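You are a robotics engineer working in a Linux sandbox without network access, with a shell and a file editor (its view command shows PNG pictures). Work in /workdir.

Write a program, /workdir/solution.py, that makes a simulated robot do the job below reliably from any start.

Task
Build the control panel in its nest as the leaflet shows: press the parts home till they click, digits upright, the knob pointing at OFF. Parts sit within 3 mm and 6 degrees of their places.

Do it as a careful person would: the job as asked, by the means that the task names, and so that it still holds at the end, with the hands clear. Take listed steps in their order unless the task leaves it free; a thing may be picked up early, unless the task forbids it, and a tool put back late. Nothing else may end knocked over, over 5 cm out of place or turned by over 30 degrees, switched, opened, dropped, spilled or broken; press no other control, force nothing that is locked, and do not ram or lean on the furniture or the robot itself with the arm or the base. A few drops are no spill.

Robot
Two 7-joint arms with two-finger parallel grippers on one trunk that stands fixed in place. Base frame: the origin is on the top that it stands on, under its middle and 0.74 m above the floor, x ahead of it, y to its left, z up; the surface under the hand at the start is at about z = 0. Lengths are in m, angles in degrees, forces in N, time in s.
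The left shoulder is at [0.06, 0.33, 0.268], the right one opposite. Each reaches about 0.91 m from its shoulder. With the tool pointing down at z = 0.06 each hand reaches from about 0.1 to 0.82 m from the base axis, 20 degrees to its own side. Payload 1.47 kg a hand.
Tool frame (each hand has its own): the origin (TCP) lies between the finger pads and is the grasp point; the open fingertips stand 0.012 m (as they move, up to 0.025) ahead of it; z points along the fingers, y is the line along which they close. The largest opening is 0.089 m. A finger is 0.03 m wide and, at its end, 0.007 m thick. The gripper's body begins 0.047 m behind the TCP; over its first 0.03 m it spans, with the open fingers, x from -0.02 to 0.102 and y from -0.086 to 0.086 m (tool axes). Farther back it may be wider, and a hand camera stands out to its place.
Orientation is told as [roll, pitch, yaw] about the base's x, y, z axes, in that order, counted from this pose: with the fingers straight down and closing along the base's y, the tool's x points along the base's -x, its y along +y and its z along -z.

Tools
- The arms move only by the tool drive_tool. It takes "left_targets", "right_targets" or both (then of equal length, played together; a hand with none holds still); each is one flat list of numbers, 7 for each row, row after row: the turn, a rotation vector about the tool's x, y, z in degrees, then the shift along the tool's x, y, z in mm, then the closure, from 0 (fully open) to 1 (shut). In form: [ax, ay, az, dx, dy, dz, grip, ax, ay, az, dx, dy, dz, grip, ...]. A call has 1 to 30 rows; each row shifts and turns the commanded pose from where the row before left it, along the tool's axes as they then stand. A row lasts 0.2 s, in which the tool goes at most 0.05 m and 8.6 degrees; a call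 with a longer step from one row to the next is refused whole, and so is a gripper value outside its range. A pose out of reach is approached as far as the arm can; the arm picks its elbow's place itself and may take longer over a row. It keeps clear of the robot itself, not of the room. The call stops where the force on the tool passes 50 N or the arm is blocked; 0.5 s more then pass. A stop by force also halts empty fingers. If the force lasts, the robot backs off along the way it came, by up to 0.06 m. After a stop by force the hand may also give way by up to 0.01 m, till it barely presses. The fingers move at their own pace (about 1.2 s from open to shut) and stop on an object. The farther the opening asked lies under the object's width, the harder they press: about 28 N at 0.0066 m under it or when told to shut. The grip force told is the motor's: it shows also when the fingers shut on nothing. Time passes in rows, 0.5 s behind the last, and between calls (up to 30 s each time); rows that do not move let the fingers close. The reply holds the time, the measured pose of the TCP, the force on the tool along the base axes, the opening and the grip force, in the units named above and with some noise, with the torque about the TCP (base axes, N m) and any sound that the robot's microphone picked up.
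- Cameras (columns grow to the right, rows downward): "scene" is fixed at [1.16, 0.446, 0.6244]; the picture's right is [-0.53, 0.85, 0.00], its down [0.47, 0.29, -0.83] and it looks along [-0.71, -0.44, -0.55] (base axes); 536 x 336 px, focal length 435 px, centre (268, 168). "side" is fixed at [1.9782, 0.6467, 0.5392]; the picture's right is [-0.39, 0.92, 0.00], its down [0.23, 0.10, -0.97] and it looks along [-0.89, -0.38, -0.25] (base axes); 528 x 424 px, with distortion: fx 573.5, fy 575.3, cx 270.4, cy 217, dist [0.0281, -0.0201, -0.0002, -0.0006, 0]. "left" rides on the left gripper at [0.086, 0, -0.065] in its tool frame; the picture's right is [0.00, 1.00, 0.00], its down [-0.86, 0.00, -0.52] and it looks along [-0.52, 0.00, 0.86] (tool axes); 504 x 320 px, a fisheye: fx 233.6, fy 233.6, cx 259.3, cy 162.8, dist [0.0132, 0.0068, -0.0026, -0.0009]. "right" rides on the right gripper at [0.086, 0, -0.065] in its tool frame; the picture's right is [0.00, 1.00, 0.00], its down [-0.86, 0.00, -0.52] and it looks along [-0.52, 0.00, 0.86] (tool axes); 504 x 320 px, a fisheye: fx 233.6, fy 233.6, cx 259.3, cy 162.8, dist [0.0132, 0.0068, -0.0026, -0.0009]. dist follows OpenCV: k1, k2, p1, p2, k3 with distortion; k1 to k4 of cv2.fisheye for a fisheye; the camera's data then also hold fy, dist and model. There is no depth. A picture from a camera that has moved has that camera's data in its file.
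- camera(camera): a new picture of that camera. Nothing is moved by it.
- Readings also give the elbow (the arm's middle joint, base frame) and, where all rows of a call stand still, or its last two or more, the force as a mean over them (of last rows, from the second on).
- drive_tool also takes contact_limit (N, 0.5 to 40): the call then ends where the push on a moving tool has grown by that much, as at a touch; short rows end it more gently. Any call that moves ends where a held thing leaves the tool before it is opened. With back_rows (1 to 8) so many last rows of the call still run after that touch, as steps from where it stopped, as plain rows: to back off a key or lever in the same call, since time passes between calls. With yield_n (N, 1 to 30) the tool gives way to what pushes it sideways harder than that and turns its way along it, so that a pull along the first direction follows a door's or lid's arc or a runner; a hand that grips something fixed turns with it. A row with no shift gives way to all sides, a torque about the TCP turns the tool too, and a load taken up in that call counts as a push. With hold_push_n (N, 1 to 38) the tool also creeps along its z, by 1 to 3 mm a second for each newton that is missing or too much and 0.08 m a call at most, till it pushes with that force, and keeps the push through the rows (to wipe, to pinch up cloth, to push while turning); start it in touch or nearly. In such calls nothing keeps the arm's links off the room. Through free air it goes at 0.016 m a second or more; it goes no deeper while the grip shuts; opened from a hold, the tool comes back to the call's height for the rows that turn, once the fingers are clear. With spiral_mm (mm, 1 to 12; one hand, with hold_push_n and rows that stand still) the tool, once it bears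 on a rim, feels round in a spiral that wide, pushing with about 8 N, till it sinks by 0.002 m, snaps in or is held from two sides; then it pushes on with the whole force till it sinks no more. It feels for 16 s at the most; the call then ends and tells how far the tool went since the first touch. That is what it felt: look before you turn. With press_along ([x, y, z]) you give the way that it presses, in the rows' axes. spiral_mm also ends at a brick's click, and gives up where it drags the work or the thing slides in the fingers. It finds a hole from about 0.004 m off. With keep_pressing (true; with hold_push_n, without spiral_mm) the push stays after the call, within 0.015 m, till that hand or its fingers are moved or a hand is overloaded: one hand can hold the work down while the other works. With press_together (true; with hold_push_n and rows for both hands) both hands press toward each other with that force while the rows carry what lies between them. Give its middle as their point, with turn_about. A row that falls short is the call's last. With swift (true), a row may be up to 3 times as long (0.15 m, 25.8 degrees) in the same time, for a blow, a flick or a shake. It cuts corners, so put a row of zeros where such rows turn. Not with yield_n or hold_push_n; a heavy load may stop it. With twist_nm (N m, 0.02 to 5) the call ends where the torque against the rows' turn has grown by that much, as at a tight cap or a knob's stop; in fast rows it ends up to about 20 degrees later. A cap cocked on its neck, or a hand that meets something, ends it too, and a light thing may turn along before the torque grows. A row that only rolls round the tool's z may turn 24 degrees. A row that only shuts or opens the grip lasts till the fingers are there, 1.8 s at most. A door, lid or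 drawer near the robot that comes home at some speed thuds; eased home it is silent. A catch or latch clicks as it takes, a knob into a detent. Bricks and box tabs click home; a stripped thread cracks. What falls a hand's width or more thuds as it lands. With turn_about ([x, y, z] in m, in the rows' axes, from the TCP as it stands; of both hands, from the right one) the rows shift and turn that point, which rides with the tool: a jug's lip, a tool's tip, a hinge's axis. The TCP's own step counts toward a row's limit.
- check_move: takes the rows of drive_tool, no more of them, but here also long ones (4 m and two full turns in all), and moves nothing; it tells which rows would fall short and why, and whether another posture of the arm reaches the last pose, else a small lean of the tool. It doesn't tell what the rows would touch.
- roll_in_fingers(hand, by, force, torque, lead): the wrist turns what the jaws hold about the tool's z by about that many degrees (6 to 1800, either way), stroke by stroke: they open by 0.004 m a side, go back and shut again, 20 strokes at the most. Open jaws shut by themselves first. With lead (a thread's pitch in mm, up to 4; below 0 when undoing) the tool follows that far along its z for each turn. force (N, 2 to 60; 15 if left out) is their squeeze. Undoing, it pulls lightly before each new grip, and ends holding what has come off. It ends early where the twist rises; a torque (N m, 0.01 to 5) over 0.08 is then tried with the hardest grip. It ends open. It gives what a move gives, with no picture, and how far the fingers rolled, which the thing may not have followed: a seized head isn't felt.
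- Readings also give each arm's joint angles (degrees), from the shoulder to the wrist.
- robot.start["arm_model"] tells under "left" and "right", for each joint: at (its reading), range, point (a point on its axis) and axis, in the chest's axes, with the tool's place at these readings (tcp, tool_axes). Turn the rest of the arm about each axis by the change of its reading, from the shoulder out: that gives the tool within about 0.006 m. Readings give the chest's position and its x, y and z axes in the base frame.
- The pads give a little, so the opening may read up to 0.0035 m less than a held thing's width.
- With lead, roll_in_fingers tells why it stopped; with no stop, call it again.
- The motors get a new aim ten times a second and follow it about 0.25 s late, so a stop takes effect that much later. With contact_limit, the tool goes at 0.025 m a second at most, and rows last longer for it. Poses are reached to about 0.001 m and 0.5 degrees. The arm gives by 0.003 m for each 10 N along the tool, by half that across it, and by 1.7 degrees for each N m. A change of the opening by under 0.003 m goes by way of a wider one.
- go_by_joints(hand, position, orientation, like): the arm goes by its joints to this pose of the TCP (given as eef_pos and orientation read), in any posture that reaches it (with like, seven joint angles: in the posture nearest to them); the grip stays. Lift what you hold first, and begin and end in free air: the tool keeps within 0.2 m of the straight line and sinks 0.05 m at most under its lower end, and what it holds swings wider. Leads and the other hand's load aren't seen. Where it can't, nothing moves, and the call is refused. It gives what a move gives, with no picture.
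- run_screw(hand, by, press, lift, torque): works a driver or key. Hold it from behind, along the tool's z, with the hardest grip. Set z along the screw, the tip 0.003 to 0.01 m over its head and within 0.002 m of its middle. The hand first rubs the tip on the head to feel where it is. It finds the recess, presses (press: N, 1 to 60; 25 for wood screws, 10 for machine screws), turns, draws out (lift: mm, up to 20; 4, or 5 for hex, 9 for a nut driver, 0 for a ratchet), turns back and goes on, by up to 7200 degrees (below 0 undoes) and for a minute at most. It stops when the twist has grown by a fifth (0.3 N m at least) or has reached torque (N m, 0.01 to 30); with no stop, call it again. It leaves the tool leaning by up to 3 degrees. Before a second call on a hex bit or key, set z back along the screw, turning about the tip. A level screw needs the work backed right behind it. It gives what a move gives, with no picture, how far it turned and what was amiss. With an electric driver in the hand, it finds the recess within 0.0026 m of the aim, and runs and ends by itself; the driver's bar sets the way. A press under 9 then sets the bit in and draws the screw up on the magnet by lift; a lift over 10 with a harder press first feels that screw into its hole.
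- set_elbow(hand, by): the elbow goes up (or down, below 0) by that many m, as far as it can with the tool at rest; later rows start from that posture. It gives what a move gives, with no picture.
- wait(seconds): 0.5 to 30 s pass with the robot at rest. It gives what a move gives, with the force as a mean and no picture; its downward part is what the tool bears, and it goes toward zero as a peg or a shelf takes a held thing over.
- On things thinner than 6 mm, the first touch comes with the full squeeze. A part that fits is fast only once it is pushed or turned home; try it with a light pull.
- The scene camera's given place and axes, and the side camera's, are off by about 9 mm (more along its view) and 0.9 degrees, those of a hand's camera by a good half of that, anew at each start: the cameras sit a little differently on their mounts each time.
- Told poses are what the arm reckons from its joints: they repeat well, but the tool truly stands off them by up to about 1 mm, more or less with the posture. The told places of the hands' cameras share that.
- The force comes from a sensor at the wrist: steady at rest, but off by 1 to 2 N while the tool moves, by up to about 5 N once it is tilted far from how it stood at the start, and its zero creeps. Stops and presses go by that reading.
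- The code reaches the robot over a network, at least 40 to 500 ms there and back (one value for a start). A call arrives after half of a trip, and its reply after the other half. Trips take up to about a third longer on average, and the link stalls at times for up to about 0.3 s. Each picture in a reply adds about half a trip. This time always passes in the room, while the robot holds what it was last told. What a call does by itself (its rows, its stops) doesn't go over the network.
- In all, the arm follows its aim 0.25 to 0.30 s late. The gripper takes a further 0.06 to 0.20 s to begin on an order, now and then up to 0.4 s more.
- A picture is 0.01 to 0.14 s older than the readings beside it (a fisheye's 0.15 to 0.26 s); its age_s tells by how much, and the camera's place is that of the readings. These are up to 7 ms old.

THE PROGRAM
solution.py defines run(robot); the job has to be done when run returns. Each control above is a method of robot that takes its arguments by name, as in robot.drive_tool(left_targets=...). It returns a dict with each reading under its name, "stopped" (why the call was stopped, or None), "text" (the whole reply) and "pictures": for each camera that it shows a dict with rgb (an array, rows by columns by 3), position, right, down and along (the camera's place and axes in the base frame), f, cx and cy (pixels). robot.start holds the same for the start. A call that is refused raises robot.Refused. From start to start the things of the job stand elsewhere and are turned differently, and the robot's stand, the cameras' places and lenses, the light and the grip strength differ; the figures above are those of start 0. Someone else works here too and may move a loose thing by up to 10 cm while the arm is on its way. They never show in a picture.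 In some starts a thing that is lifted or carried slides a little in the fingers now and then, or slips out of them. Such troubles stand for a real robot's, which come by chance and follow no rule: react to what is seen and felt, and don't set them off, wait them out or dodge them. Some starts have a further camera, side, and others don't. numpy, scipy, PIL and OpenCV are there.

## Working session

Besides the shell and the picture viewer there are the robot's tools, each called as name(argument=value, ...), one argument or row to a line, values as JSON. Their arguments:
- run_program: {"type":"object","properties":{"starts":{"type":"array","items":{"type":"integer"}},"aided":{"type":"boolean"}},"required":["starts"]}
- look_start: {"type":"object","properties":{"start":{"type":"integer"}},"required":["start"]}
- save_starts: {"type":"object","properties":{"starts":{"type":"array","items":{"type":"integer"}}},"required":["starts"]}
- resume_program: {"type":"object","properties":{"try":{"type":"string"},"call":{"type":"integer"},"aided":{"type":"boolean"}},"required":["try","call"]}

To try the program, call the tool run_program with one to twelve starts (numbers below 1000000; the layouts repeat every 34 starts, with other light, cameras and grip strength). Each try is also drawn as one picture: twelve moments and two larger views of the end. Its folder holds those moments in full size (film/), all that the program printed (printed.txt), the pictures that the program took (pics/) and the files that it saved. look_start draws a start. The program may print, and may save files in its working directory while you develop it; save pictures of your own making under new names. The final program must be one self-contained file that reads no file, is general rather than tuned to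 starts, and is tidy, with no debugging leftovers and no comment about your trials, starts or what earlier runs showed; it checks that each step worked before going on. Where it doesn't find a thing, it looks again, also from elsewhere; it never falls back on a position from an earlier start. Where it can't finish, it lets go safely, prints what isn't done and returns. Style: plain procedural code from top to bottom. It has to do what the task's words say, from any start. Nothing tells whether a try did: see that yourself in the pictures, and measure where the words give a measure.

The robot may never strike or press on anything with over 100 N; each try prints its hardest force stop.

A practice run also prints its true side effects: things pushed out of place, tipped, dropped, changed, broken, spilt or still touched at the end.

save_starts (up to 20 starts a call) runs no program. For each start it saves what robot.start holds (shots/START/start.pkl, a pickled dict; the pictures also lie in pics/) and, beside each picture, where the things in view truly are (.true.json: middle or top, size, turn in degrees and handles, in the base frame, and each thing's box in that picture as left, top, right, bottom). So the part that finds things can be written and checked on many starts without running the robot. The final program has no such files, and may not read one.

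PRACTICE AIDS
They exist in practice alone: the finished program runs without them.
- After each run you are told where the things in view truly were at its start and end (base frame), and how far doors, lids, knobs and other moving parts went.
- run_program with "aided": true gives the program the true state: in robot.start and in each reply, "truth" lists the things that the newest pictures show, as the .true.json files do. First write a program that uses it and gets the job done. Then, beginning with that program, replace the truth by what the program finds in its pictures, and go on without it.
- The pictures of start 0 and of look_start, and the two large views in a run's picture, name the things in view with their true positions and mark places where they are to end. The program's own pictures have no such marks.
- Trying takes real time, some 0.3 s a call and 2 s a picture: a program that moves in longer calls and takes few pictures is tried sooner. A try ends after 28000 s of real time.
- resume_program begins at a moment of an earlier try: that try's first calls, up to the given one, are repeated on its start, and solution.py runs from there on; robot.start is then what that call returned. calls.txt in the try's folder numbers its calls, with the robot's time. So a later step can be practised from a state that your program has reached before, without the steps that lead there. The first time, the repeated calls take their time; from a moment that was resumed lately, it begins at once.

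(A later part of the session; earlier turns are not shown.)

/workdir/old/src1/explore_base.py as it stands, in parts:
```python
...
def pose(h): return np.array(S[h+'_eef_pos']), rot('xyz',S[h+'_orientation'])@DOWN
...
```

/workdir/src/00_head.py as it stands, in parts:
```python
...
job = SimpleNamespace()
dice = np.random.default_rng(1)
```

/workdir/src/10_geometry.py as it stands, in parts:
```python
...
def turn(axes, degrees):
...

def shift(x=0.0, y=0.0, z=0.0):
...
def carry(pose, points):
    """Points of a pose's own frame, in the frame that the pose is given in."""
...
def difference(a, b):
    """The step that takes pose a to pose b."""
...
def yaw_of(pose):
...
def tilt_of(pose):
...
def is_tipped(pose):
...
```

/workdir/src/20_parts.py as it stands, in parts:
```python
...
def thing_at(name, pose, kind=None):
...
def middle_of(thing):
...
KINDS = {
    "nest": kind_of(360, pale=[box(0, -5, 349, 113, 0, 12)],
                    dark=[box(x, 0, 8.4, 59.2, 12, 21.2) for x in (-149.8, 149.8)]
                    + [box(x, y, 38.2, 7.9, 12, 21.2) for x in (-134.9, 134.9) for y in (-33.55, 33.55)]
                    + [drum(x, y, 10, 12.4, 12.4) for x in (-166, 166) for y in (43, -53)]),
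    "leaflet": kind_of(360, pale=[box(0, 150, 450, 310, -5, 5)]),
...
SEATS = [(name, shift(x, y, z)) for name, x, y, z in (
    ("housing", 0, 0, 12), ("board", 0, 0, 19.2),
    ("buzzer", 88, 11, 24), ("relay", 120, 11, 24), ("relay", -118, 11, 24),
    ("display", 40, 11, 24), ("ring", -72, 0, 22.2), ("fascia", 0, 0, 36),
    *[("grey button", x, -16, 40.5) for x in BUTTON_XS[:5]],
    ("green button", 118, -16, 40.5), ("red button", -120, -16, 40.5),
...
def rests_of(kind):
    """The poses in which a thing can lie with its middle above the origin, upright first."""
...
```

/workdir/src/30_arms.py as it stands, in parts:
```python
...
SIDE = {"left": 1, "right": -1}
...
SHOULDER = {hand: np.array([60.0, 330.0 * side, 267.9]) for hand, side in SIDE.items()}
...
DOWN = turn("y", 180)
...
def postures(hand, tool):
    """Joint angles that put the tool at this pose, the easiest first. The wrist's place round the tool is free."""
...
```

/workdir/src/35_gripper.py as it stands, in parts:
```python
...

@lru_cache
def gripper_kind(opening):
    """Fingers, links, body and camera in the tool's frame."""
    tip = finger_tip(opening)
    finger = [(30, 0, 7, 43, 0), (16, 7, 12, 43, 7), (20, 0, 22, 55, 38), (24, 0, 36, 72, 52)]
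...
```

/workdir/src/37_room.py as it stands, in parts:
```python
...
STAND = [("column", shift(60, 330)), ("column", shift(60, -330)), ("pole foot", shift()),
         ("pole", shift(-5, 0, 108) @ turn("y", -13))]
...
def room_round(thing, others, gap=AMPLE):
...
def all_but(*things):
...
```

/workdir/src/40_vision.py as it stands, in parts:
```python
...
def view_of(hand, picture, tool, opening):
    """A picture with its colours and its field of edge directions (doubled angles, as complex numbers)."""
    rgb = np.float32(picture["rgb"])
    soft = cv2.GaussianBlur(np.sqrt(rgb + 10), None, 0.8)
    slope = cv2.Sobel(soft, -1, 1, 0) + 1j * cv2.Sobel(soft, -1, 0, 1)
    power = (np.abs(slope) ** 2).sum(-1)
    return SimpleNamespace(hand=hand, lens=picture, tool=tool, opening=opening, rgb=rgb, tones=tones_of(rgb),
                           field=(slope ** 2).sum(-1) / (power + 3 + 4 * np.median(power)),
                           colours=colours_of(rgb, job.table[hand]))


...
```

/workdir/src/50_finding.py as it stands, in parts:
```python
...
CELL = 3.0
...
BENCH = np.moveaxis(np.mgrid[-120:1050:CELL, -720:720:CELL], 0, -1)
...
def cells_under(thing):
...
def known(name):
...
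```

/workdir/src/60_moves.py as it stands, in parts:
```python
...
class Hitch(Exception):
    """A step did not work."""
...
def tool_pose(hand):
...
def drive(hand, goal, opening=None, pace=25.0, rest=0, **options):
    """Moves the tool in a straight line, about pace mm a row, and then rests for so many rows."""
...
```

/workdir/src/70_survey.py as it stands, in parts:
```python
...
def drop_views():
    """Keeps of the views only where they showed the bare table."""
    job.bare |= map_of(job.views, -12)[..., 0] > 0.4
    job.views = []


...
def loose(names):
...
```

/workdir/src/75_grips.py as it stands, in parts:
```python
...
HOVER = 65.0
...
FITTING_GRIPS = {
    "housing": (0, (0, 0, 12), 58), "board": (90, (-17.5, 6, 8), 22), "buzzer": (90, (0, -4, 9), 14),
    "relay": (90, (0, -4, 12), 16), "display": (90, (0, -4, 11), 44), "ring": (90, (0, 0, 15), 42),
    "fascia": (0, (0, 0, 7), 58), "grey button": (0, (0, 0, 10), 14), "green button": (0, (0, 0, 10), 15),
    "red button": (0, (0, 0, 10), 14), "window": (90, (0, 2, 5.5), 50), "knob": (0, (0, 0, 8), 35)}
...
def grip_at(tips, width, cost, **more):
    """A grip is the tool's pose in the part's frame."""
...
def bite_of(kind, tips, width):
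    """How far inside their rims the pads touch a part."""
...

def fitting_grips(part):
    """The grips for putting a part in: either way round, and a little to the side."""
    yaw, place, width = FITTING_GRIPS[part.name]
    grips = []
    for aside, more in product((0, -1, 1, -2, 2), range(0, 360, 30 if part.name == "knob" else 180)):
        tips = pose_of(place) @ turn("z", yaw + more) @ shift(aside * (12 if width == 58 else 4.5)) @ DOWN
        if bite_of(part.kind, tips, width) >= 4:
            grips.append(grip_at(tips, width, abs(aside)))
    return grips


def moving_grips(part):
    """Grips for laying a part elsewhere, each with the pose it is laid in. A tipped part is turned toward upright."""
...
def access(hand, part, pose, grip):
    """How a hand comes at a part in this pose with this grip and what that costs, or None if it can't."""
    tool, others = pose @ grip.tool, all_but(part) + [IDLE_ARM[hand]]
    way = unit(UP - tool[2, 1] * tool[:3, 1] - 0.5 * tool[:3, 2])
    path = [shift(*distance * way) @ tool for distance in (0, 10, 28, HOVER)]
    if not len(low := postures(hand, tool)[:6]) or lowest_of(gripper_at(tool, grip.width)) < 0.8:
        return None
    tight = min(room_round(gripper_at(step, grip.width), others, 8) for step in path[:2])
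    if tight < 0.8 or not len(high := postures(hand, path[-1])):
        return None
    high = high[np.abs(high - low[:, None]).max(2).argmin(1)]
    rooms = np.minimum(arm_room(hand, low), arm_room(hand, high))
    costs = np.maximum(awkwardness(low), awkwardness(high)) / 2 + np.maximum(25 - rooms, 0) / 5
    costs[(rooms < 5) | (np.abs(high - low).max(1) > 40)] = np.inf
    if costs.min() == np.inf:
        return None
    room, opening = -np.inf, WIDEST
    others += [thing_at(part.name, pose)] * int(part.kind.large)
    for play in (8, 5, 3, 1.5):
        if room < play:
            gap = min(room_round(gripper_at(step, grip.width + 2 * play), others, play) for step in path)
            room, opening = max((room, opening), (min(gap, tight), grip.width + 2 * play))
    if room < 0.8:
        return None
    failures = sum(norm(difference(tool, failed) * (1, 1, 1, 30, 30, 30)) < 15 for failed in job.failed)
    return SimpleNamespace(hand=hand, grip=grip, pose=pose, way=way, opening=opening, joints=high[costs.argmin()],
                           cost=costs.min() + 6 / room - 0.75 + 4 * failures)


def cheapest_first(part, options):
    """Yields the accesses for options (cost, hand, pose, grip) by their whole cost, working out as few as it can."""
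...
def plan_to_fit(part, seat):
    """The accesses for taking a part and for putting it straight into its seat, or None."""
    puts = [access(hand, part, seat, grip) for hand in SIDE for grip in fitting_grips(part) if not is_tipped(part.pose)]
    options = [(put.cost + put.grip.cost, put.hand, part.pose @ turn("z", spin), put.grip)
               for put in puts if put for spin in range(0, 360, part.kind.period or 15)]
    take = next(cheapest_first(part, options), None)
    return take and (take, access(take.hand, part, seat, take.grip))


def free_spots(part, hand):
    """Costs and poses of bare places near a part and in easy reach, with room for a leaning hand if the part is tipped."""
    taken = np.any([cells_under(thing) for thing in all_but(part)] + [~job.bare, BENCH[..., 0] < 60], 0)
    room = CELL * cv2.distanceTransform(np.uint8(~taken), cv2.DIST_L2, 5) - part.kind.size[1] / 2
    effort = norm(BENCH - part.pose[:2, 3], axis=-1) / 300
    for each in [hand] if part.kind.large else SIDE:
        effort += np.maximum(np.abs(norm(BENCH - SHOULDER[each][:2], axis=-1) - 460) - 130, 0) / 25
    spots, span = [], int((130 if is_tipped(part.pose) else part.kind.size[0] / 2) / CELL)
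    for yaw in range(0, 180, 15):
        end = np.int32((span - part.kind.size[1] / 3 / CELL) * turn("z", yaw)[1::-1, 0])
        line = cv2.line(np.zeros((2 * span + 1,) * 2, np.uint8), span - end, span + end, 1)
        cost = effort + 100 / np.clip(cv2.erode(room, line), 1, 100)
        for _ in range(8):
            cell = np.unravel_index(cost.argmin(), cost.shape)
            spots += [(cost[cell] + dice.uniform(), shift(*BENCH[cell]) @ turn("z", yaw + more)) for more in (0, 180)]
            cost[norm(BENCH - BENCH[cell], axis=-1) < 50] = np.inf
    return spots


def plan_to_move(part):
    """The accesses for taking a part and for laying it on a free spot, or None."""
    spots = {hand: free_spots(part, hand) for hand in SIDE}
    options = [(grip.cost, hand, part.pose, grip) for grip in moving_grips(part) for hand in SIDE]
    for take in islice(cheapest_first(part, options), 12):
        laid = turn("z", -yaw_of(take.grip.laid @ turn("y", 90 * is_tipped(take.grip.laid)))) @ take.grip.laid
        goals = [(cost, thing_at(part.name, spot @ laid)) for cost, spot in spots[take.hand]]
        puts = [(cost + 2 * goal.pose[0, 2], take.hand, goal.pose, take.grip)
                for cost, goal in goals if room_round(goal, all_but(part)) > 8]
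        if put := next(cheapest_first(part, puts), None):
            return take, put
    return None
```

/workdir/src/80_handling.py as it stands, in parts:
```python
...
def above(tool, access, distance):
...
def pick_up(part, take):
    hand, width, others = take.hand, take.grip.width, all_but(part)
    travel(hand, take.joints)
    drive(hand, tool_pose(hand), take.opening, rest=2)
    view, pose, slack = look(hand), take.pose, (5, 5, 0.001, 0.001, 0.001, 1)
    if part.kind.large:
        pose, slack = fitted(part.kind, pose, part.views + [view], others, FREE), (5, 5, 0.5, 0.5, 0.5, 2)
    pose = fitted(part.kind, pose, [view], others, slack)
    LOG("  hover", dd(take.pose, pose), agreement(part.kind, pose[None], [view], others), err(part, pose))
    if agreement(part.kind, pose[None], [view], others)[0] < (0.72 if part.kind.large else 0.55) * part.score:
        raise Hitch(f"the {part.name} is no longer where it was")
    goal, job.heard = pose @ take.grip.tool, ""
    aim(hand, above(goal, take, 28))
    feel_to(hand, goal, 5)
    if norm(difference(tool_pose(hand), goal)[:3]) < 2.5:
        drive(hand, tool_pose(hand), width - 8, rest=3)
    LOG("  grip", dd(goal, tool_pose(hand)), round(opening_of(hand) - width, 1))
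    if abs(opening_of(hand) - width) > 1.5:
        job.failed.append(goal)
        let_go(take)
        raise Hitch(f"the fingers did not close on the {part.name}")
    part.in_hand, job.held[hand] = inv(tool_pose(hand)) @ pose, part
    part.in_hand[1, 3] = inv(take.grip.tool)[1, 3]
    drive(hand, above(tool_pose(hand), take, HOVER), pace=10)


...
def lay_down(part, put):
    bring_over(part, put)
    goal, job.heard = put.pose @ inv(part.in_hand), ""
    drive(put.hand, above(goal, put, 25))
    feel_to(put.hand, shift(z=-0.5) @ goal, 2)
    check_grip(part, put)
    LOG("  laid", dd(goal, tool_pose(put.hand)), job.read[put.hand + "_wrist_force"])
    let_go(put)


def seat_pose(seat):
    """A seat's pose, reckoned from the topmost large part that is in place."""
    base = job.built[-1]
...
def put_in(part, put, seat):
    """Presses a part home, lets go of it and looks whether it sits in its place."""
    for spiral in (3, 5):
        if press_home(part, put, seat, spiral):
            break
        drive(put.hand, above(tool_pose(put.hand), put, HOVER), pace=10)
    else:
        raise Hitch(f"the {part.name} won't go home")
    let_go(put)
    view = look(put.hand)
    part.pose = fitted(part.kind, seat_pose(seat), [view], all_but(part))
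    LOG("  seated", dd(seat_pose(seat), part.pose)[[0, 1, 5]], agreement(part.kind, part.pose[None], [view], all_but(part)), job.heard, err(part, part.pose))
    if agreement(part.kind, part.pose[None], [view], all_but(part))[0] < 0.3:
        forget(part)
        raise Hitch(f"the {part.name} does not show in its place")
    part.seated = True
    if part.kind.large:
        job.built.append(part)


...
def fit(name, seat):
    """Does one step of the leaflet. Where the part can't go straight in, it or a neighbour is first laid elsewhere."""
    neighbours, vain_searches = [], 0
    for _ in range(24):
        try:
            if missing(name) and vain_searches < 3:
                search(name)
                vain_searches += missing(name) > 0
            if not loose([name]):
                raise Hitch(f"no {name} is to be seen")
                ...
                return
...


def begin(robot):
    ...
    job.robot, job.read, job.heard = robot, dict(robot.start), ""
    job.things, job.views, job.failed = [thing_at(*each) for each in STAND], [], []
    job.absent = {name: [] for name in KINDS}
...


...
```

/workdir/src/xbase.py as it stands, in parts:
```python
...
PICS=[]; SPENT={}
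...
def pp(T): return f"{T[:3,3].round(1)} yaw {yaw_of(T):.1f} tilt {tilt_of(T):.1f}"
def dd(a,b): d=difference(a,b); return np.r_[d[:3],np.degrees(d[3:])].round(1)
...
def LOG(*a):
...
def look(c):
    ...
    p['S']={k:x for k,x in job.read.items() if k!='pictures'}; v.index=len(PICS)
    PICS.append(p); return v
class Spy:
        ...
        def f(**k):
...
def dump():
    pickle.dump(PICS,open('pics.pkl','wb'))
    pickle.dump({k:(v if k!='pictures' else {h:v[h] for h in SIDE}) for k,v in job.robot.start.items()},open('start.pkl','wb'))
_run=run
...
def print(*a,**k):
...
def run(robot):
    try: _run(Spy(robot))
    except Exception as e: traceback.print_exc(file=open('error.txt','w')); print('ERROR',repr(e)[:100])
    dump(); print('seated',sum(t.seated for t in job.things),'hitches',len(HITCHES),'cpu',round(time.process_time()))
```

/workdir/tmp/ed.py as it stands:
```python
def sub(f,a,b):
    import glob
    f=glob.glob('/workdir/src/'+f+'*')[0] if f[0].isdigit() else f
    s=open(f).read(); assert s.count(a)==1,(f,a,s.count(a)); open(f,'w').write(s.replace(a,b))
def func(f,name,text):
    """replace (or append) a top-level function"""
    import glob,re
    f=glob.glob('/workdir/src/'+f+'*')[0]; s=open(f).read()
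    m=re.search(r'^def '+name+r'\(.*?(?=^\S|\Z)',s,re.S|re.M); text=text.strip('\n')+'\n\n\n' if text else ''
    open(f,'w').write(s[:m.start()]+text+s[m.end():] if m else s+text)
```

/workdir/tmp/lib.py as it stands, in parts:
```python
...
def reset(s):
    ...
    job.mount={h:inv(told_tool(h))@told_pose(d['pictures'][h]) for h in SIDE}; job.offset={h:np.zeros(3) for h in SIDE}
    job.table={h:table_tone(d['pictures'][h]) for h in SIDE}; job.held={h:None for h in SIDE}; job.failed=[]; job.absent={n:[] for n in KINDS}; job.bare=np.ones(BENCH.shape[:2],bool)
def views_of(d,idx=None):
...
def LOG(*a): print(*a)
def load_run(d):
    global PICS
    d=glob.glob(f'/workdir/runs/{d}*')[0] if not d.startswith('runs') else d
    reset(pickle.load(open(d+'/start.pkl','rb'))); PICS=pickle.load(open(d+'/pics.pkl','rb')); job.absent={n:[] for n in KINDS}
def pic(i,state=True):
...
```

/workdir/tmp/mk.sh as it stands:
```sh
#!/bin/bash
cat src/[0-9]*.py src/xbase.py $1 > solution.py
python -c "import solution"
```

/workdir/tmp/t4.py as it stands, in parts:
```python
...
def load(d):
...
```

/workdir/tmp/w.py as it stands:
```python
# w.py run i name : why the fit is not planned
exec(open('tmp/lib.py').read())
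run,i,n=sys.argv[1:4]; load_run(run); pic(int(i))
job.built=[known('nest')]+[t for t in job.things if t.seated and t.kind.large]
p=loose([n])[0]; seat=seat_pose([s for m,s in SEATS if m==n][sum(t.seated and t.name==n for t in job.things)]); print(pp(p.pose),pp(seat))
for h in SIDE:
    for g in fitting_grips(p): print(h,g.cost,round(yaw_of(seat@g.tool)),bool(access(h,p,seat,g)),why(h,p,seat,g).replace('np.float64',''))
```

```bash
cd /workdir; cat > tmp/e6.py <<'E'
from ed import *
sub('75','''    if not len(low := postures(hand, tool)[:6]) or lowest_of''','''    failures = sum(1 + (failed[:3, 0] @ tool[:3, 0] > 0.9) for failed in job.failed[hand]
                   if norm(difference(tool, failed)[:3]) < 15 and failed[:3, 2] @ tool[:3, 2] > 0.98)
    if failures > 3 or not len(low := postures(hand, tool)[:6]) or lowest_of''')
sub('75','''    failures = sum(norm(difference(tool, failed) * (1, 1, 1, 30, 30, 30)) < 15 for failed in job.failed)
''','')
func('75','free_spots','''
def free_spots(part, hand):
    """Costs and poses of bare places near a part and in easy reach, for a small part of both hands."""
    taken = np.any([cells_under(thing) for thing in all_but(part)] + [~job.bare, BENCH[..., 0] < 60], 0)
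    room = CELL * cv2.distanceTransform(np.uint8(~taken), cv2.DIST_L2, 5) - part.kind.size[1] / 2
    away = norm(BENCH - part.pose[:2, 3], axis=-1)
    effort = away / 300 + 8 * (away < 40) * (not part.kind.large)
    for each in [hand] if part.kind.large else SIDE:
        effort += np.maximum(np.abs(norm(BENCH - SHOULDER[each][:2], axis=-1) - 460) - 130, 0) / 25
    spots, span = [], int(part.kind.size[0] / 2 / CELL)
    for yaw in range(0, 180, 15 if part.kind.large else 30):
        end = np.int32((span - part.kind.size[1] / 3 / CELL) * turn("z", yaw)[1::-1, 0])
        line = cv2.line(np.zeros((2 * span + 1,) * 2, np.uint8), span - end, span + end, 1)
        cost = effort + 100 / np.clip(cv2.erode(room, line), 1, 100)
        for _ in range(8 if part.kind.large else 12):
            cell = np.unravel_index(cost.argmin(), cost.shape)
            spots += [(cost[cell] + dice.uniform(), shift(*BENCH[cell]) @ turn("z", yaw + more)) for more in (0, 180)]
            cost[norm(BENCH - BENCH[cell], axis=-1) < 50] = np.inf
    return spots


def heading_of(pose):
    """Where a part's x axis points or, if it is tipped, its foot."""
    return yaw_of(pose @ turn("y", 90 * is_tipped(pose)))


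def unhandiness(part, pose):
    """What it costs if not both hands could take a part from this pose to put it in or, if tipped, to stand it up."""
    grip = fitting_grips(part)[0]
    if is_tipped(pose):
        leaning = shift(*carry(pose, part.kind.middle)[:2], 15) @ turn("zyz", (180, -60, heading_of(pose))) @ DOWN
        grip = grip_at(inv(pose) @ leaning, grip.width, 0)
    return (25, 4, 0)[sum(access(hand, part, pose, grip) is not None for hand in SIDE)]
''')
func('75','plan_to_move','''
def plan_to_move(part):
    """The accesses for taking a part and for laying it on a free spot, or None."""
    spots = {hand: free_spots(part, hand) for hand in SIDE}
    options = [(grip.cost, hand, part.pose, grip) for grip in moving_grips(part) for hand in SIDE]
    for take in islice(cheapest_first(part, options), 12):
        laid = turn("z", -heading_of(take.grip.laid)) @ take.grip.laid
        puts = [(cost + unhandiness(part, spot @ laid), take.hand, spot @ laid, take.grip)
                for cost, spot in spots[take.hand] if room_round(thing_at(part.name, spot @ laid), all_but(part)) > 8]
        if put := next(cheapest_first(part, puts), None):
            return take, put
    return None
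''')
sub('75','''def fitting_grips(part):
    """The grips for putting a part in: either way round, and a little to the side."""
    yaw, place, width = FITTING_GRIPS[part.name]''','''@lru_cache
def fitting_grips(name):
    """The grips for putting a part in: either way round, and a little to the side."""
    yaw, place, width = FITTING_GRIPS[name]''')
sub('75','30 if part.name == "knob"','30 if name == "knob"')
sub('75','if bite_of(part.kind, tips, width) >= 4','if bite_of(KINDS[name], tips, width) >= 4')
sub('75','fitting_grips(part)[0]','fitting_grips(part.name)[0]')
sub('75','in fitting_grips(part) if','in fitting_grips(part.name) if')
sub('tmp/w.py','fitting_grips(p)','fitting_grips(n)')
sub('80','job.failed.append(goal)','job.failed[hand].append(goal)')
sub('80','''    LOG("  laid", dd(goal, tool_pose(put.hand)), job.read[put.hand + "_wrist_force"])
''','''    LOG("  laid", dd(goal, tool_pose(put.hand)), job.read[put.hand + "_wrist_force"])
    if tool_pose(put.hand)[2, 3] > goal[2, 3] + 10:
        job.failed[put.hand].append(goal)
        drive(put.hand, above(goal, put, HOVER), pace=10)
        raise Hitch(f"the {part.name} can't be laid down there")
''')
sub('80','''        raise Hitch(f"the {part.name} won't go home")''','''        job.failed[put.hand].append(put.pose @ put.grip.tool)
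        raise Hitch(f"the {part.name} won't go home")''')
sub('80','''    for _ in range(24):
        try:''','''    for attempt in range(24):
        if attempt % 8 == 0:
            job.failed = {hand: [] for hand in SIDE}
        try:''')
sub('80','''job.things, job.views, job.failed = [thing_at(*each) for each in STAND], [], []''','''job.things, job.views = [thing_at(*each) for each in STAND], []''')
sub('70','''    job.views = []
''','''    for keeper in [job] + job.things:
        keeper.views = []
''')
sub('40','''field=(slope ** 2).sum(-1) / (power + 3 + 4 * np.median(power)),''','''field=np.complex64((slope ** 2).sum(-1) / (power + 3 + 4 * np.median(power))),''')
sub('tmp/lib.py','job.failed=[];','job.failed={h:[] for h in SIDE}; job.closure=dict.fromkeys(SIDE,0.);')
# debug: pictures go to the file one by one
sub('src/xbase.py','''    PICS.append(p); return v''','''    PICS.append(0)
    with open('pics.pkl','ab') as f: pickle.dump([p],f)
    return v''')
sub('src/xbase.py','''    pickle.dump(PICS,open('pics.pkl','wb'))
''','')
sub('src/xbase.py','''    try: _run(Spy(robot))''','''    job.robot=robot; dump()
    try: _run(Spy(robot))''')
sub('src/xbase.py','''    dump(); print('seated',''','''    print('MB',__import__('resource').getrusage(0).ru_maxrss//1024,'seated',''')
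sub('tmp/lib.py',"PICS=pickle.load(open(d+'/pics.pkl','rb'));","PICS=load_pics(d);")
sub('tmp/lib.py','def load_run(d):','''def load_pics(d):
    out=[]
    with open(d+'/pics.pkl','rb') as f:
        while f.peek(1): out+=pickle.load(f)
    return out
def load_run(d):''')
E
PYTHONPATH=tmp python tmp/e6.py; tmp/mk.sh; cat > tmp/p.py <<'E'
# p.py run,i,name ... : plan from a logged state
exec(open('tmp/lib.py').read()); import re
for spec in sys.argv[1:]:
    run,i,n=spec.split(','); load_run(run); k=int(re.match(r'\d+/(\d+)',open(f'runs/{run}/log.txt').read())[1])
    V=[pic(j,False) for j in range(k)]; pic(int(i)); job.views=V; job.bare[:]=0; drop_views()
    job.built=[known('nest')]+[t for t in job.things if t.seated and t.kind.large]
    p=loose([n])[-1]; seat=seat_pose([s for m,s in SEATS if m==n][sum(t.seated and t.name==n for t in job.things)])
    for _ in range(4):
        t0=time.time()
        if plan_to_fit(p,seat): print(spec,'fit'); break
        pl=plan_to_move(p); print(spec,pp(p.pose),pl and (pl[0].hand,pp(pl[0].pose@pl[0].grip.tool),pp(pl[1].pose@pl[1].grip.tool)),round(time.time()-t0))
        if not pl: break
        p.pose=pl[1].pose
        if 95<tilt_of(p.pose)<150: p.pose=shift(*middle_of(p)[:2])@turn('z',90+np.degrees(np.arctan2(p.pose[1,2],p.pose[0,2])))@rests_of(p.kind)[1]
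E
python tmp/p.py 025_start26,77,ring "025_start26,77,red button" "025_start36,239,grey button" 025_start50,114,window
```

```text
025_start26,77,ring [121.9   8.6  -0. ] yaw -77.1 tilt 0.0 ('right', '[128.1   8.4  32.7] yaw -2.1 tilt 165.0', '[345.1  70.6  32.7] yaw 165.0 tilt 165.0') 5
025_start26,77,ring fit
025_start26,77,red button [ 189.9 -163.9    7. ] yaw 78.6 tilt 90.0 ('left', '[ 198.7 -165.7   28. ] yaw -101.4 tilt 180.0', '[432. 129.  28.] yaw -150.0 tilt 180.0') 1
025_start26,77,red button [427.5 136.8   7. ] yaw 30.0 tilt 90.0 ('left', '[442.8 110.3  26.8] yaw 120.0 tilt 120.0', '[363.9  81.9  30.6] yaw -60.0 tilt 150.0') 3
025_start26,77,red button fit
025_start36,239,grey button [ 379.2 -213.6    7. ] yaw -86.0 tilt 90.0 ('right', '[ 370.2 -214.2   28. ] yaw 94.0 tilt 180.0', '[ 405. -132.   28.] yaw 90.0 tilt 180.0') 1
025_start36,239,grey button [ 414. -132.    7.] yaw -90.0 tilt 90.0 ('right', '[ 383.4 -132.    26.8] yaw 0.0 tilt 120.0', '[413.1 114.9  30.6] yaw 30.0 tilt 150.0') 3
025_start36,239,grey button fit
025_start50,114,window fit
```

run_program(
  starts=[21,26,33,37,38,40,42,48,50],
  aided=true,
)

```text
start 21: the program ran to its end; ended at 1238 s after 699 calls; force stops 0; side effects: none; picture: runs/026_start21/film.png
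truly, at the start (base frame, m): panel housing middle [0.419, 0.127, 0.015], turned 180.0 degrees; circuit board middle [0.672, -0.102, 0.029], turned -74.0 degrees; light ring middle [0.573, 0.235, 0.013], turned 171.0 degrees; relay middle [0.548, 0.3, 0.009], turned 17.0 degrees; relay middle [0.614, 0.084, 0.009], turned 170.0 degrees; display module middle [0.445, -0.168, 0.01], turned -120.0 degrees; buzzer middle [0.772, 0.136, 0.009], turned 13.0 degrees; fascia middle [0.233, -0.165, 0.012], turned -51.0 degrees; red power button middle [0.192, 0.0, 0.009], turned -115.0 degrees; grey option button middle [0.458, 0.069, 0.009], turned -178.0 degrees; grey option button middle [0.205, 0.211, 0.009], turned 12.0 degrees; grey option button middle [0.131, 0.152, 0.009], turned -138.0 degrees; grey option button middle [0.369, 0.206, 0.009], turned -145.0 degrees; grey option button middle [0.244, 0.078, 0.009], turned -177.0 degrees; green start button middle [-0.015, 0.09, 0.009], turned 112.0 degrees; display window middle [0.09, -0.015, 0.006], turned -89.0 degrees
truly, at the end (base frame, m): panel housing middle [0.42, -0.001, 0.027], turned 0.0 degrees; circuit board middle [0.42, -0.001, 0.04], turned 180.0 degrees; light ring middle [0.492, -0.001, 0.035], turned -125.0 degrees; relay middle [0.538, -0.012, 0.033], turned 0.0 degrees; relay middle [0.3, -0.012, 0.033], turned -180.0 degrees; display module middle [0.38, -0.012, 0.034], turned 180.0 degrees; buzzer middle [0.332, -0.012, 0.033], turned 102.0 degrees; fascia middle [0.42, -0.001, 0.042], turned 180.0 degrees; red power button middle [0.54, 0.015, 0.049], turned -12.0 degrees; grey option button middle [0.34, 0.016, 0.049], turned 169.0 degrees; grey option button middle [0.418, 0.015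, 0.049], turned -56.0 degrees; grey option button middle [0.444, 0.015, 0.049], turned -67.0 degrees; grey option button middle [0.392, 0.015, 0.049], turned -114.0 degrees; grey option button middle [0.366, 0.016, 0.049], turned 84.0 degrees; green start button middle [0.302, 0.016, 0.049], turned 24.0 degrees; display window middle [0.38, -0.012, 0.05], turned 0.0 degrees
The panel is built.
MB 344 seated 17 hitches 1 cpu 206

start 26: the program ran to its end; ended at 1800 s after 947 calls; force stops 0; side effects: none; picture: runs/026_start26/film.png
truly, at the start (base frame, m): panel housing middle [0.139, 0.071, 0.015], turned 98.0 degrees; circuit board middle [0.379, 0.338, 0.023], turned 95.0 degrees; light ring middle [0.149, 0.387, 0.013], turned -9.0 degrees; relay middle [0.231, 0.362, 0.009], turned -156.0 degrees; relay middle [0.235, 0.278, 0.009], turned 119.0 degrees; display module middle [0.013, 0.156, 0.01], turned -66.0 degrees; buzzer middle [0.166, 0.25, 0.009], turned 37.0 degrees; fascia middle [0.388, -0.088, 0.01], turned 22.0 degrees; red power button middle [0.2, -0.168, 0.007], turned 24.0 degrees; grey option button middle [0.125, -0.186, 0.009], turned -90.0 degrees; grey option button middle [0.217, -0.39, 0.009], turned 176.0 degrees; grey option button middle [0.13, -0.141, 0.009], turned -118.0 degrees; grey option button middle [0.457, -0.215, 0.009], turned 146.0 degrees; grey option button middle [0.048, 0.063, 0.009], turned -144.0 degrees; green start button middle [0.092, -0.258, 0.009], turned -153.0 degrees; display window middle [0.064, -0.162, 0.006], turned -154.0 degrees
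truly, at the end (base frame, m): panel housing middle [0.251, 0.068, 0.027], turned 90.0 degrees; circuit board middle [0.251, 0.069, 0.04], turned -90.0 degrees; light ring middle [0.251, 0.141, 0.035], turned -9.0 degrees; relay middle [0.262, -0.051, 0.033], turned -89.0 degrees; relay middle [0.262, 0.187, 0.033], turned -90.0 degrees; display module middle [0.262, 0.029, 0.034], turned -90.0 degrees; buzzer middle [0.262, -0.019, 0.033], turned 155.0 degrees; fascia middle [0.251, 0.068, 0.042], turned -90.0 degrees; red power button middle [0.2, -0.168, 0.007], turned 24.0 degrees; grey option button middle [0.235, 0.066, 0.049], turned 0.0 degrees; grey option button middle [0.235, -0.012, 0.049], turned 98.0 degrees; grey option button middle [0.235, 0.014, 0.049], turned -120.0 degrees; grey option button middle [0.235, 0.092, 0.049], turned 7.0 degrees; grey option button middle [0.235, 0.04, 0.049], turned 129.0 degrees; green start button middle [0.092, -0.258, 0.009], turned -153.0 degrees; display window middle [0.064, -0.162, 0.006], turned -154.0 degrees
ERROR SystemError('too many')
MB 344 seated 13 hitches 13 cpu 427

start 33: the program ran to its end; ended at 3781 s after 1428 calls; force stops 0; side effects: none; picture: runs/026_start33/film.png
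truly, at the start (base frame, m): panel housing middle [0.419, 0.127, 0.015], turned 180.0 degrees; circuit board middle [0.544, -0.128, 0.033], turned -173.0 degrees; light ring middle [0.838, 0.013, 0.013], turned -147.0 degrees; relay middle [0.655, 0.019, 0.009], turned -92.0 degrees; relay middle [0.63, 0.099, 0.009], turned -133.0 degrees; display module middle [0.532, -0.225, 0.01], turned 52.0 degrees; buzzer middle [0.568, -0.06, 0.009], turned -101.0 degrees; fascia middle [0.209, -0.189, 0.011], turned -14.0 degrees; red power button middle [0.026, 0.123, 0.009], turned -148.0 degrees; grey option button middle [0.229, -0.015, 0.009], turned 29.0 degrees; grey option button middle [0.35, -0.071, 0.007], turned -2.0 degrees; grey option button middle [0.318, 0.072, 0.009], turned -91.0 degrees; grey option button middle [0.239, 0.136, 0.009], turned -19.0 degrees; grey option button middle [0.263, 0.271, 0.009], turned 92.0 degrees; green start button middle [0.161, 0.234, 0.009], turned -159.0 degrees; display window middle [0.351, 0.246, 0.006], turned 33.0 degrees
truly, at the end (base frame, m): panel housing middle [0.419, 0.0, 0.027], turned 0.0 degrees; circuit board middle [0.419, 0.001, 0.04], turned -180.0 degrees; light ring middle [0.491, 0.001, 0.035], turned -117.0 degrees; relay middle [0.537, -0.01, 0.033], turned 0.0 degrees; relay middle [0.299, -0.01, 0.033], turned 0.0 degrees; display module middle [0.379, -0.01, 0.034], turned -180.0 degrees; buzzer middle [0.331, -0.01, 0.033], turned 56.0 degrees; fascia middle [0.419, 0.0, 0.042], turned -180.0 degrees; red power button middle [0.026, 0.123, 0.009], turned -148.0 degrees; grey option button middle [0.391, 0.016, 0.049], turned -156.0 degrees; grey option button middle [0.35, -0.071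, 0.007], turned -2.0 degrees; grey option button middle [0.365, 0.016, 0.049], turned -6.0 degrees; grey option button middle [0.417, 0.016, 0.049], turned 128.0 degrees; grey option button middle [0.443, 0.016, 0.049], turned -152.0 degrees; green start button middle [0.161, 0.234, 0.009], turned -159.0 degrees; display window middle [0.351, 0.246, 0.006], turned 33.0 degrees
ERROR SystemError('too many')
MB 673 seated 12 hitches 13 cpu 1718

start 37: the program ran to its end; ended at 1187 s after 655 calls; force stops 0; side effects: none; picture: runs/026_start37/film.png
truly, at the start (base frame, m): panel housing middle [0.476, 0.092, 0.015], turned 178.0 degrees; circuit board middle [0.716, -0.169, 0.033], turned -161.0 degrees; light ring middle [0.779, 0.076, 0.013], turned -14.0 degrees; relay middle [0.706, 0.15, 0.009], turned -131.0 degrees; relay middle [0.75, -0.045, 0.009], turned -136.0 degrees; display module middle [0.454, 0.165, 0.01], turned 28.0 degrees; buzzer middle [0.761, 0.014, 0.009], turned 54.0 degrees; fascia middle [0.338, -0.139, 0.015], turned 163.0 degrees; red power button middle [0.292, -0.234, 0.009], turned -64.0 degrees; grey option button middle [0.329, 0.195, 0.009], turned 149.0 degrees; grey option button middle [0.152, 0.135, 0.009], turned 48.0 degrees; grey option button middle [0.237, 0.161, 0.009], turned 90.0 degrees; grey option button middle [0.286, 0.11, 0.009], turned -94.0 degrees; grey option button middle [0.121, -0.069, 0.009], turned -76.0 degrees; green start button middle [0.415, 0.027, 0.009], turned 10.0 degrees; display window middle [0.25, -0.059, 0.006], turned 9.0 degrees
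truly, at the end (base frame, m): panel housing middle [0.47, -0.05, 0.027], turned 0.0 degrees; circuit board middle [0.47, -0.05, 0.04], turned -180.0 degrees; light ring middle [0.542, -0.05, 0.035], turned 38.0 degrees; relay middle [0.35, -0.061, 0.033], turned 0.0 degrees; relay middle [0.588, -0.061, 0.033], turned -180.0 degrees; display module middle [0.43, -0.061, 0.034], turned -180.0 degrees; buzzer middle [0.382, -0.061, 0.033], turned -139.0 degrees; fascia middle [0.47, -0.05, 0.042], turned 180.0 degrees; red power button middle [0.59, -0.034, 0.049], turned 29.0 degrees; grey option button middle [0.442, -0.034, 0.049], turned -78.0 degrees; grey option button middle [0.494, -0.034, 0.049], turned 151.0 degrees; grey option button middle [0.468, -0.034, 0.049], turned 34.0 degrees; grey option button middle [0.416, -0.034, 0.049], turned -109.0 degrees; grey option button middle [0.39, -0.034, 0.049], turned -121.0 degrees; green start button middle [0.352, -0.034, 0.049], turned 106.0 degrees; display window middle [0.43, -0.061, 0.05], turned 180.0 degrees
The panel is built.
MB 344 seated 17 hitches 1 cpu 169

start 38: the program ran to its end; ended at 1473 s after 763 calls; force stops 0; side effects: none; picture: runs/026_start38/film.png
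truly, at the start (base frame, m): panel housing middle [0.476, 0.217, 0.015], turned 34.0 degrees; circuit board middle [0.72, -0.11, 0.033], turned 177.0 degrees; light ring middle [0.717, 0.19, 0.013], turned -138.0 degrees; relay middle [0.742, -0.004, 0.009], turned 99.0 degrees; relay middle [0.798, 0.103, 0.009], turned -61.0 degrees; display module middle [0.646, 0.157, 0.01], turned 74.0 degrees; buzzer middle [0.728, 0.04, 0.009], turned -152.0 degrees; fascia middle [0.445, -0.166, 0.015], turned 79.0 degrees; red power button middle [0.131, -0.123, 0.009], turned -94.0 degrees; grey option button middle [0.305, -0.004, 0.009], turned -149.0 degrees; grey option button middle [0.374, 0.087, 0.009], turned -5.0 degrees; grey option button middle [0.281, 0.162, 0.009], turned 108.0 degrees; grey option button middle [0.193, -0.107, 0.009], turned -101.0 degrees; grey option button middle [0.204, -0.018, 0.009], turned -107.0 degrees; green start button middle [0.122, 0.002, 0.009], turned 96.0 degrees; display window middle [0.184, 0.306, 0.006], turned 99.0 degrees
truly, at the end (base frame, m): panel housing middle [0.52, 0.0, 0.027], turned 0.0 degrees; circuit board middle [0.52, 0.0, 0.04], turned 180.0 degrees; light ring middle [0.592, 0.0, 0.035], turned 108.0 degrees; relay middle [0.4, -0.011, 0.033], turned 0.0 degrees; relay middle [0.638, -0.011, 0.033], turned 180.0 degrees; display module middle [0.48, -0.011, 0.034], turned 180.0 degrees; buzzer middle [0.432, -0.011, 0.033], turned 101.0 degrees; fascia middle [0.52, 0.0, 0.042], turned -180.0 degrees; red power button middle [0.64, 0.017, 0.049], turned 103.0 degrees; grey option button middle [0.466, 0.016, 0.049], turned 156.0 degrees; grey option button middle [0.44, 0.016, 0.049], turned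 83.0 degrees; grey option button middle [0.544, 0.016, 0.049], turned -85.0 degrees; grey option button middle [0.492, 0.016, 0.049], turned 111.0 degrees; grey option button middle [0.518, 0.016, 0.049], turned 95.0 degrees; green start button middle [0.402, 0.016, 0.049], turned 82.0 degrees; display window middle [0.48, -0.011, 0.05], turned 0.0 degrees
The panel is built.
MB 344 seated 17 hitches 2 cpu 189

start 40: the program ran to its end; ended at 1269 s after 755 calls; force stops 0; side effects: none; picture: runs/026_start40/film.png
truly, at the start (base frame, m): panel housing middle [0.411, 0.261, 0.015], turned -89.0 degrees; circuit board middle [0.793, 0.095, 0.021], turned -93.0 degrees; light ring middle [0.56, 0.209, 0.013], turned -119.0 degrees; relay middle [0.777, -0.165, 0.009], turned -145.0 degrees; relay middle [0.725, 0.241, 0.009], turned 100.0 degrees; display module middle [0.653, 0.182, 0.01], turned -162.0 degrees; buzzer middle [0.581, 0.104, 0.009], turned -116.0 degrees; fascia middle [0.352, -0.148, 0.011], turned 137.0 degrees; red power button middle [0.334, 0.151, 0.009], turned 77.0 degrees; grey option button middle [0.302, 0.145, 0.009], turned 12.0 degrees; grey option button middle [0.078, -0.141, 0.009], turned 72.0 degrees; grey option button middle [0.323, 0.264, 0.009], turned -121.0 degrees; grey option button middle [0.337, 0.114, 0.009], turned 61.0 degrees; grey option button middle [0.079, -0.046, 0.009], turned 1.0 degrees; green start button middle [0.543, 0.091, 0.009], turned 154.0 degrees; display window middle [0.141, -0.147, 0.006], turned -111.0 degrees
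truly, at the end (base frame, m): panel housing middle [0.47, 0.0, 0.027], turned 0.0 degrees; circuit board middle [0.47, -0.001, 0.04], turned 180.0 degrees; light ring middle [0.542, -0.001, 0.035], turned 125.0 degrees; relay middle [0.588, -0.012, 0.033], turned 0.0 degrees; relay middle [0.35, -0.011, 0.033], turned 180.0 degrees; display module middle [0.43, -0.011, 0.034], turned 180.0 degrees; buzzer middle [0.382, -0.011, 0.033], turned -20.0 degrees; fascia middle [0.47, 0.0, 0.042], turned 180.0 degrees; red power button middle [0.59, 0.016, 0.049], turned 142.0 degrees; grey option button middle [0.416, 0.016, 0.049], turned 11.0 degrees; grey option button middle [0.442, 0.016, 0.049], turned -101.0 degrees; grey option button middle [0.468, 0.016, 0.049], turned -138.0 degrees; grey option button middle [0.494, 0.016, 0.049], turned -3.0 degrees; grey option button middle [0.39, 0.016, 0.049], turned 144.0 degrees; green start button middle [0.352, 0.016, 0.049], turned 67.0 degrees; display window middle [0.429, -0.011, 0.05], turned 180.0 degrees
The panel is built.
MB 343 seated 17 hitches 3 cpu 180

start 42: the program ran to its end; ended at 1341 s after 684 calls; force stops 0; side effects: none; picture: runs/026_start42/film.png
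truly, at the start (base frame, m): panel housing middle [0.525, 0.207, 0.015], turned -82.0 degrees; circuit board middle [0.6, -0.172, 0.029], turned 22.0 degrees; light ring middle [0.693, 0.198, 0.013], turned -78.0 degrees; relay middle [0.638, 0.121, 0.009], turned 90.0 degrees; relay middle [0.89, -0.098, 0.009], turned 88.0 degrees; display module middle [0.753, 0.014, 0.01], turned -103.0 degrees; buzzer middle [0.608, 0.077, 0.009], turned 101.0 degrees; fascia middle [0.316, -0.217, 0.012], turned 108.0 degrees; red power button middle [0.268, 0.12, 0.009], turned -160.0 degrees; grey option button middle [0.341, 0.019, 0.009], turned 151.0 degrees; grey option button middle [0.313, 0.15, 0.009], turned -20.0 degrees; grey option button middle [0.077, -0.029, 0.009], turned -120.0 degrees; grey option button middle [0.357, 0.064, 0.009], turned -127.0 degrees; grey option button middle [0.208, -0.061, 0.009], turned 12.0 degrees; green start button middle [0.163, -0.054, 0.009], turned 138.0 degrees; display window middle [0.386, 0.12, 0.006], turned -40.0 degrees
truly, at the end (base frame, m): panel housing middle [0.47, -0.05, 0.027], turned 0.0 degrees; circuit board middle [0.47, -0.051, 0.04], turned 180.0 degrees; light ring middle [0.542, -0.051, 0.035], turned 171.0 degrees; relay middle [0.35, -0.062, 0.033], turned 179.0 degrees; relay middle [0.588, -0.062, 0.033], turned 179.0 degrees; display module middle [0.43, -0.062, 0.034], turned 180.0 degrees; buzzer middle [0.382, -0.062, 0.033], turned 174.0 degrees; fascia middle [0.47, -0.05, 0.042], turned -180.0 degrees; red power button middle [0.59, -0.034, 0.049], turned -125.0 degrees; grey option button middle [0.39, -0.034, 0.049], turned 159.0 degrees; grey option button middle [0.494, -0.034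, 0.049], turned -26.0 degrees; grey option button middle [0.416, -0.034, 0.049], turned -126.0 degrees; grey option button middle [0.468, -0.034, 0.049], turned 71.0 degrees; grey option button middle [0.442, -0.034, 0.049], turned 57.0 degrees; green start button middle [0.352, -0.034, 0.049], turned -101.0 degrees; display window middle [0.43, -0.061, 0.05], turned 0.0 degrees
truly, parts that move: bench meter range knob turns from 0 (shut) to 180 (open) degrees: 0 at the start, 0 to 0 on the way, 0 at the end
The panel is built.
MB 344 seated 17 hitches 0 cpu 197

start 48: the program ran to its end; ended at 1133 s after 705 calls; force stops 0; side effects: none; picture: runs/026_start48/film.png
truly, at the start (base frame, m): panel housing middle [0.471, 0.084, 0.015], turned 173.0 degrees; circuit board middle [0.684, -0.174, 0.033], turned -179.0 degrees; light ring middle [0.654, -0.305, 0.013], turned -119.0 degrees; relay middle [0.701, -0.013, 0.009], turned -98.0 degrees; relay middle [0.493, -0.312, 0.009], turned 25.0 degrees; display module middle [0.705, 0.174, 0.01], turned -48.0 degrees; buzzer middle [0.696, 0.024, 0.009], turned 116.0 degrees; fascia middle [0.304, -0.17, 0.016], turned 180.0 degrees; red power button middle [0.471, 0.201, 0.009], turned -93.0 degrees; grey option button middle [0.291, 0.051, 0.009], turned 165.0 degrees; grey option button middle [0.292, 0.239, 0.009], turned -78.0 degrees; grey option button middle [0.228, -0.3, 0.009], turned -92.0 degrees; grey option button middle [0.108, 0.151, 0.009], turned 132.0 degrees; grey option button middle [0.278, 0.113, 0.009], turned -14.0 degrees; green start button middle [0.191, -0.056, 0.007], turned -21.0 degrees; display window middle [0.208, 0.085, 0.006], turned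 -176.0 degrees
truly, at the end (base frame, m): panel housing middle [0.469, -0.051, 0.027], turned -180.0 degrees; circuit board middle [0.47, -0.051, 0.04], turned 180.0 degrees; light ring middle [0.542, -0.051, 0.035], turned -76.0 degrees; relay middle [0.35, -0.061, 0.033], turned 179.0 degrees; relay middle [0.588, -0.062, 0.033], turned 0.0 degrees; display module middle [0.43, -0.061, 0.034], turned -180.0 degrees; buzzer middle [0.382, -0.061, 0.033], turned 129.0 degrees; fascia middle [0.469, -0.051, 0.042], turned -180.0 degrees; red power button middle [0.589, -0.034, 0.049], turned -61.0 degrees; grey option button middle [0.467, -0.035, 0.049], turned -6.0 degrees; grey option button middle [0.441, -0.035, 0.049], turned -85.0 degrees; grey option button middle [0.493, -0.035, 0.049], turned 3.0 degrees; grey option button middle [0.389, -0.035, 0.049], turned 32.0 degrees; grey option button middle [0.415, -0.035, 0.049], turned 16.0 degrees; green start button middle [0.351, -0.035, 0.049], turned -3.0 degrees; display window middle [0.429, -0.062, 0.05], turned 0.0 degrees
truly, parts that move: bench meter range knob turns from 0 (shut) to 180 (open) degrees: 0 at the start, 0 to 0 on the way, 0 at the end
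The panel is built.
MB 344 seated 17 hitches 1 cpu 174

start 50: the program ran to its end; ended at 1324 s after 727 calls; force stops 0; side effects: none; picture: runs/026_start50/film.png
truly, at the start (base frame, m): panel housing middle [0.119, 0.03, 0.015], turned 101.0 degrees; circuit board middle [0.511, 0.369, 0.031], turned 85.0 degrees; light ring middle [0.374, 0.482, 0.013], turned 41.0 degrees; relay middle [0.172, 0.231, 0.009], turned 122.0 degrees; relay middle [0.159, 0.449, 0.009], turned -179.0 degrees; display module middle [0.567, -0.016, 0.01], turned -148.0 degrees; buzzer middle [0.387, 0.304, 0.009], turned 149.0 degrees; fascia middle [0.456, -0.069, 0.016], turned -93.0 degrees; red power button middle [0.622, -0.001, 0.009], turned -123.0 degrees; grey option button middle [0.253, -0.095, 0.009], turned 152.0 degrees; grey option button middle [0.581, -0.068, 0.009], turned -99.0 degrees; grey option button middle [0.362, -0.322, 0.009], turned -134.0 degrees; grey option button middle [0.577, -0.161, 0.009], turned 37.0 degrees; grey option button middle [0.36, -0.186, 0.009], turned 59.0 degrees; green start button middle [0.222, 0.054, 0.009], turned 75.0 degrees; display window middle [0.188, -0.241, 0.006], turned -153.0 degrees
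truly, at the end (base frame, m): panel housing middle [0.351, 0.069, 0.027], turned -90.0 degrees; circuit board middle [0.351, 0.069, 0.04], turned -90.0 degrees; light ring middle [0.351, 0.141, 0.035], turned -99.0 degrees; relay middle [0.362, 0.187, 0.033], turned -90.0 degrees; relay middle [0.362, -0.051, 0.033], turned 90.0 degrees; display module middle [0.362, 0.029, 0.034], turned -90.0 degrees; buzzer middle [0.362, -0.019, 0.033], turned 114.0 degrees; fascia middle [0.351, 0.069, 0.042], turned -90.0 degrees; red power button middle [0.335, 0.189, 0.049], turned 26.0 degrees; grey option button middle [0.335, -0.011, 0.049], turned -46.0 degrees; grey option button middle [0.335, 0.015, 0.049], turned 65.0 degrees; grey option button middle [0.335, 0.041, 0.049], turned -39.0 degrees; grey option button middle [0.335, 0.067, 0.049], turned 95.0 degrees; grey option button middle [0.335, 0.093, 0.049], turned 155.0 degrees; green start button middle [0.334, -0.049, 0.049], turned -162.0 degrees; display window middle [0.362, 0.029, 0.05], turned -90.0 degrees
The panel is built.
MB 344 seated 17 hitches 2 cpu 172
```

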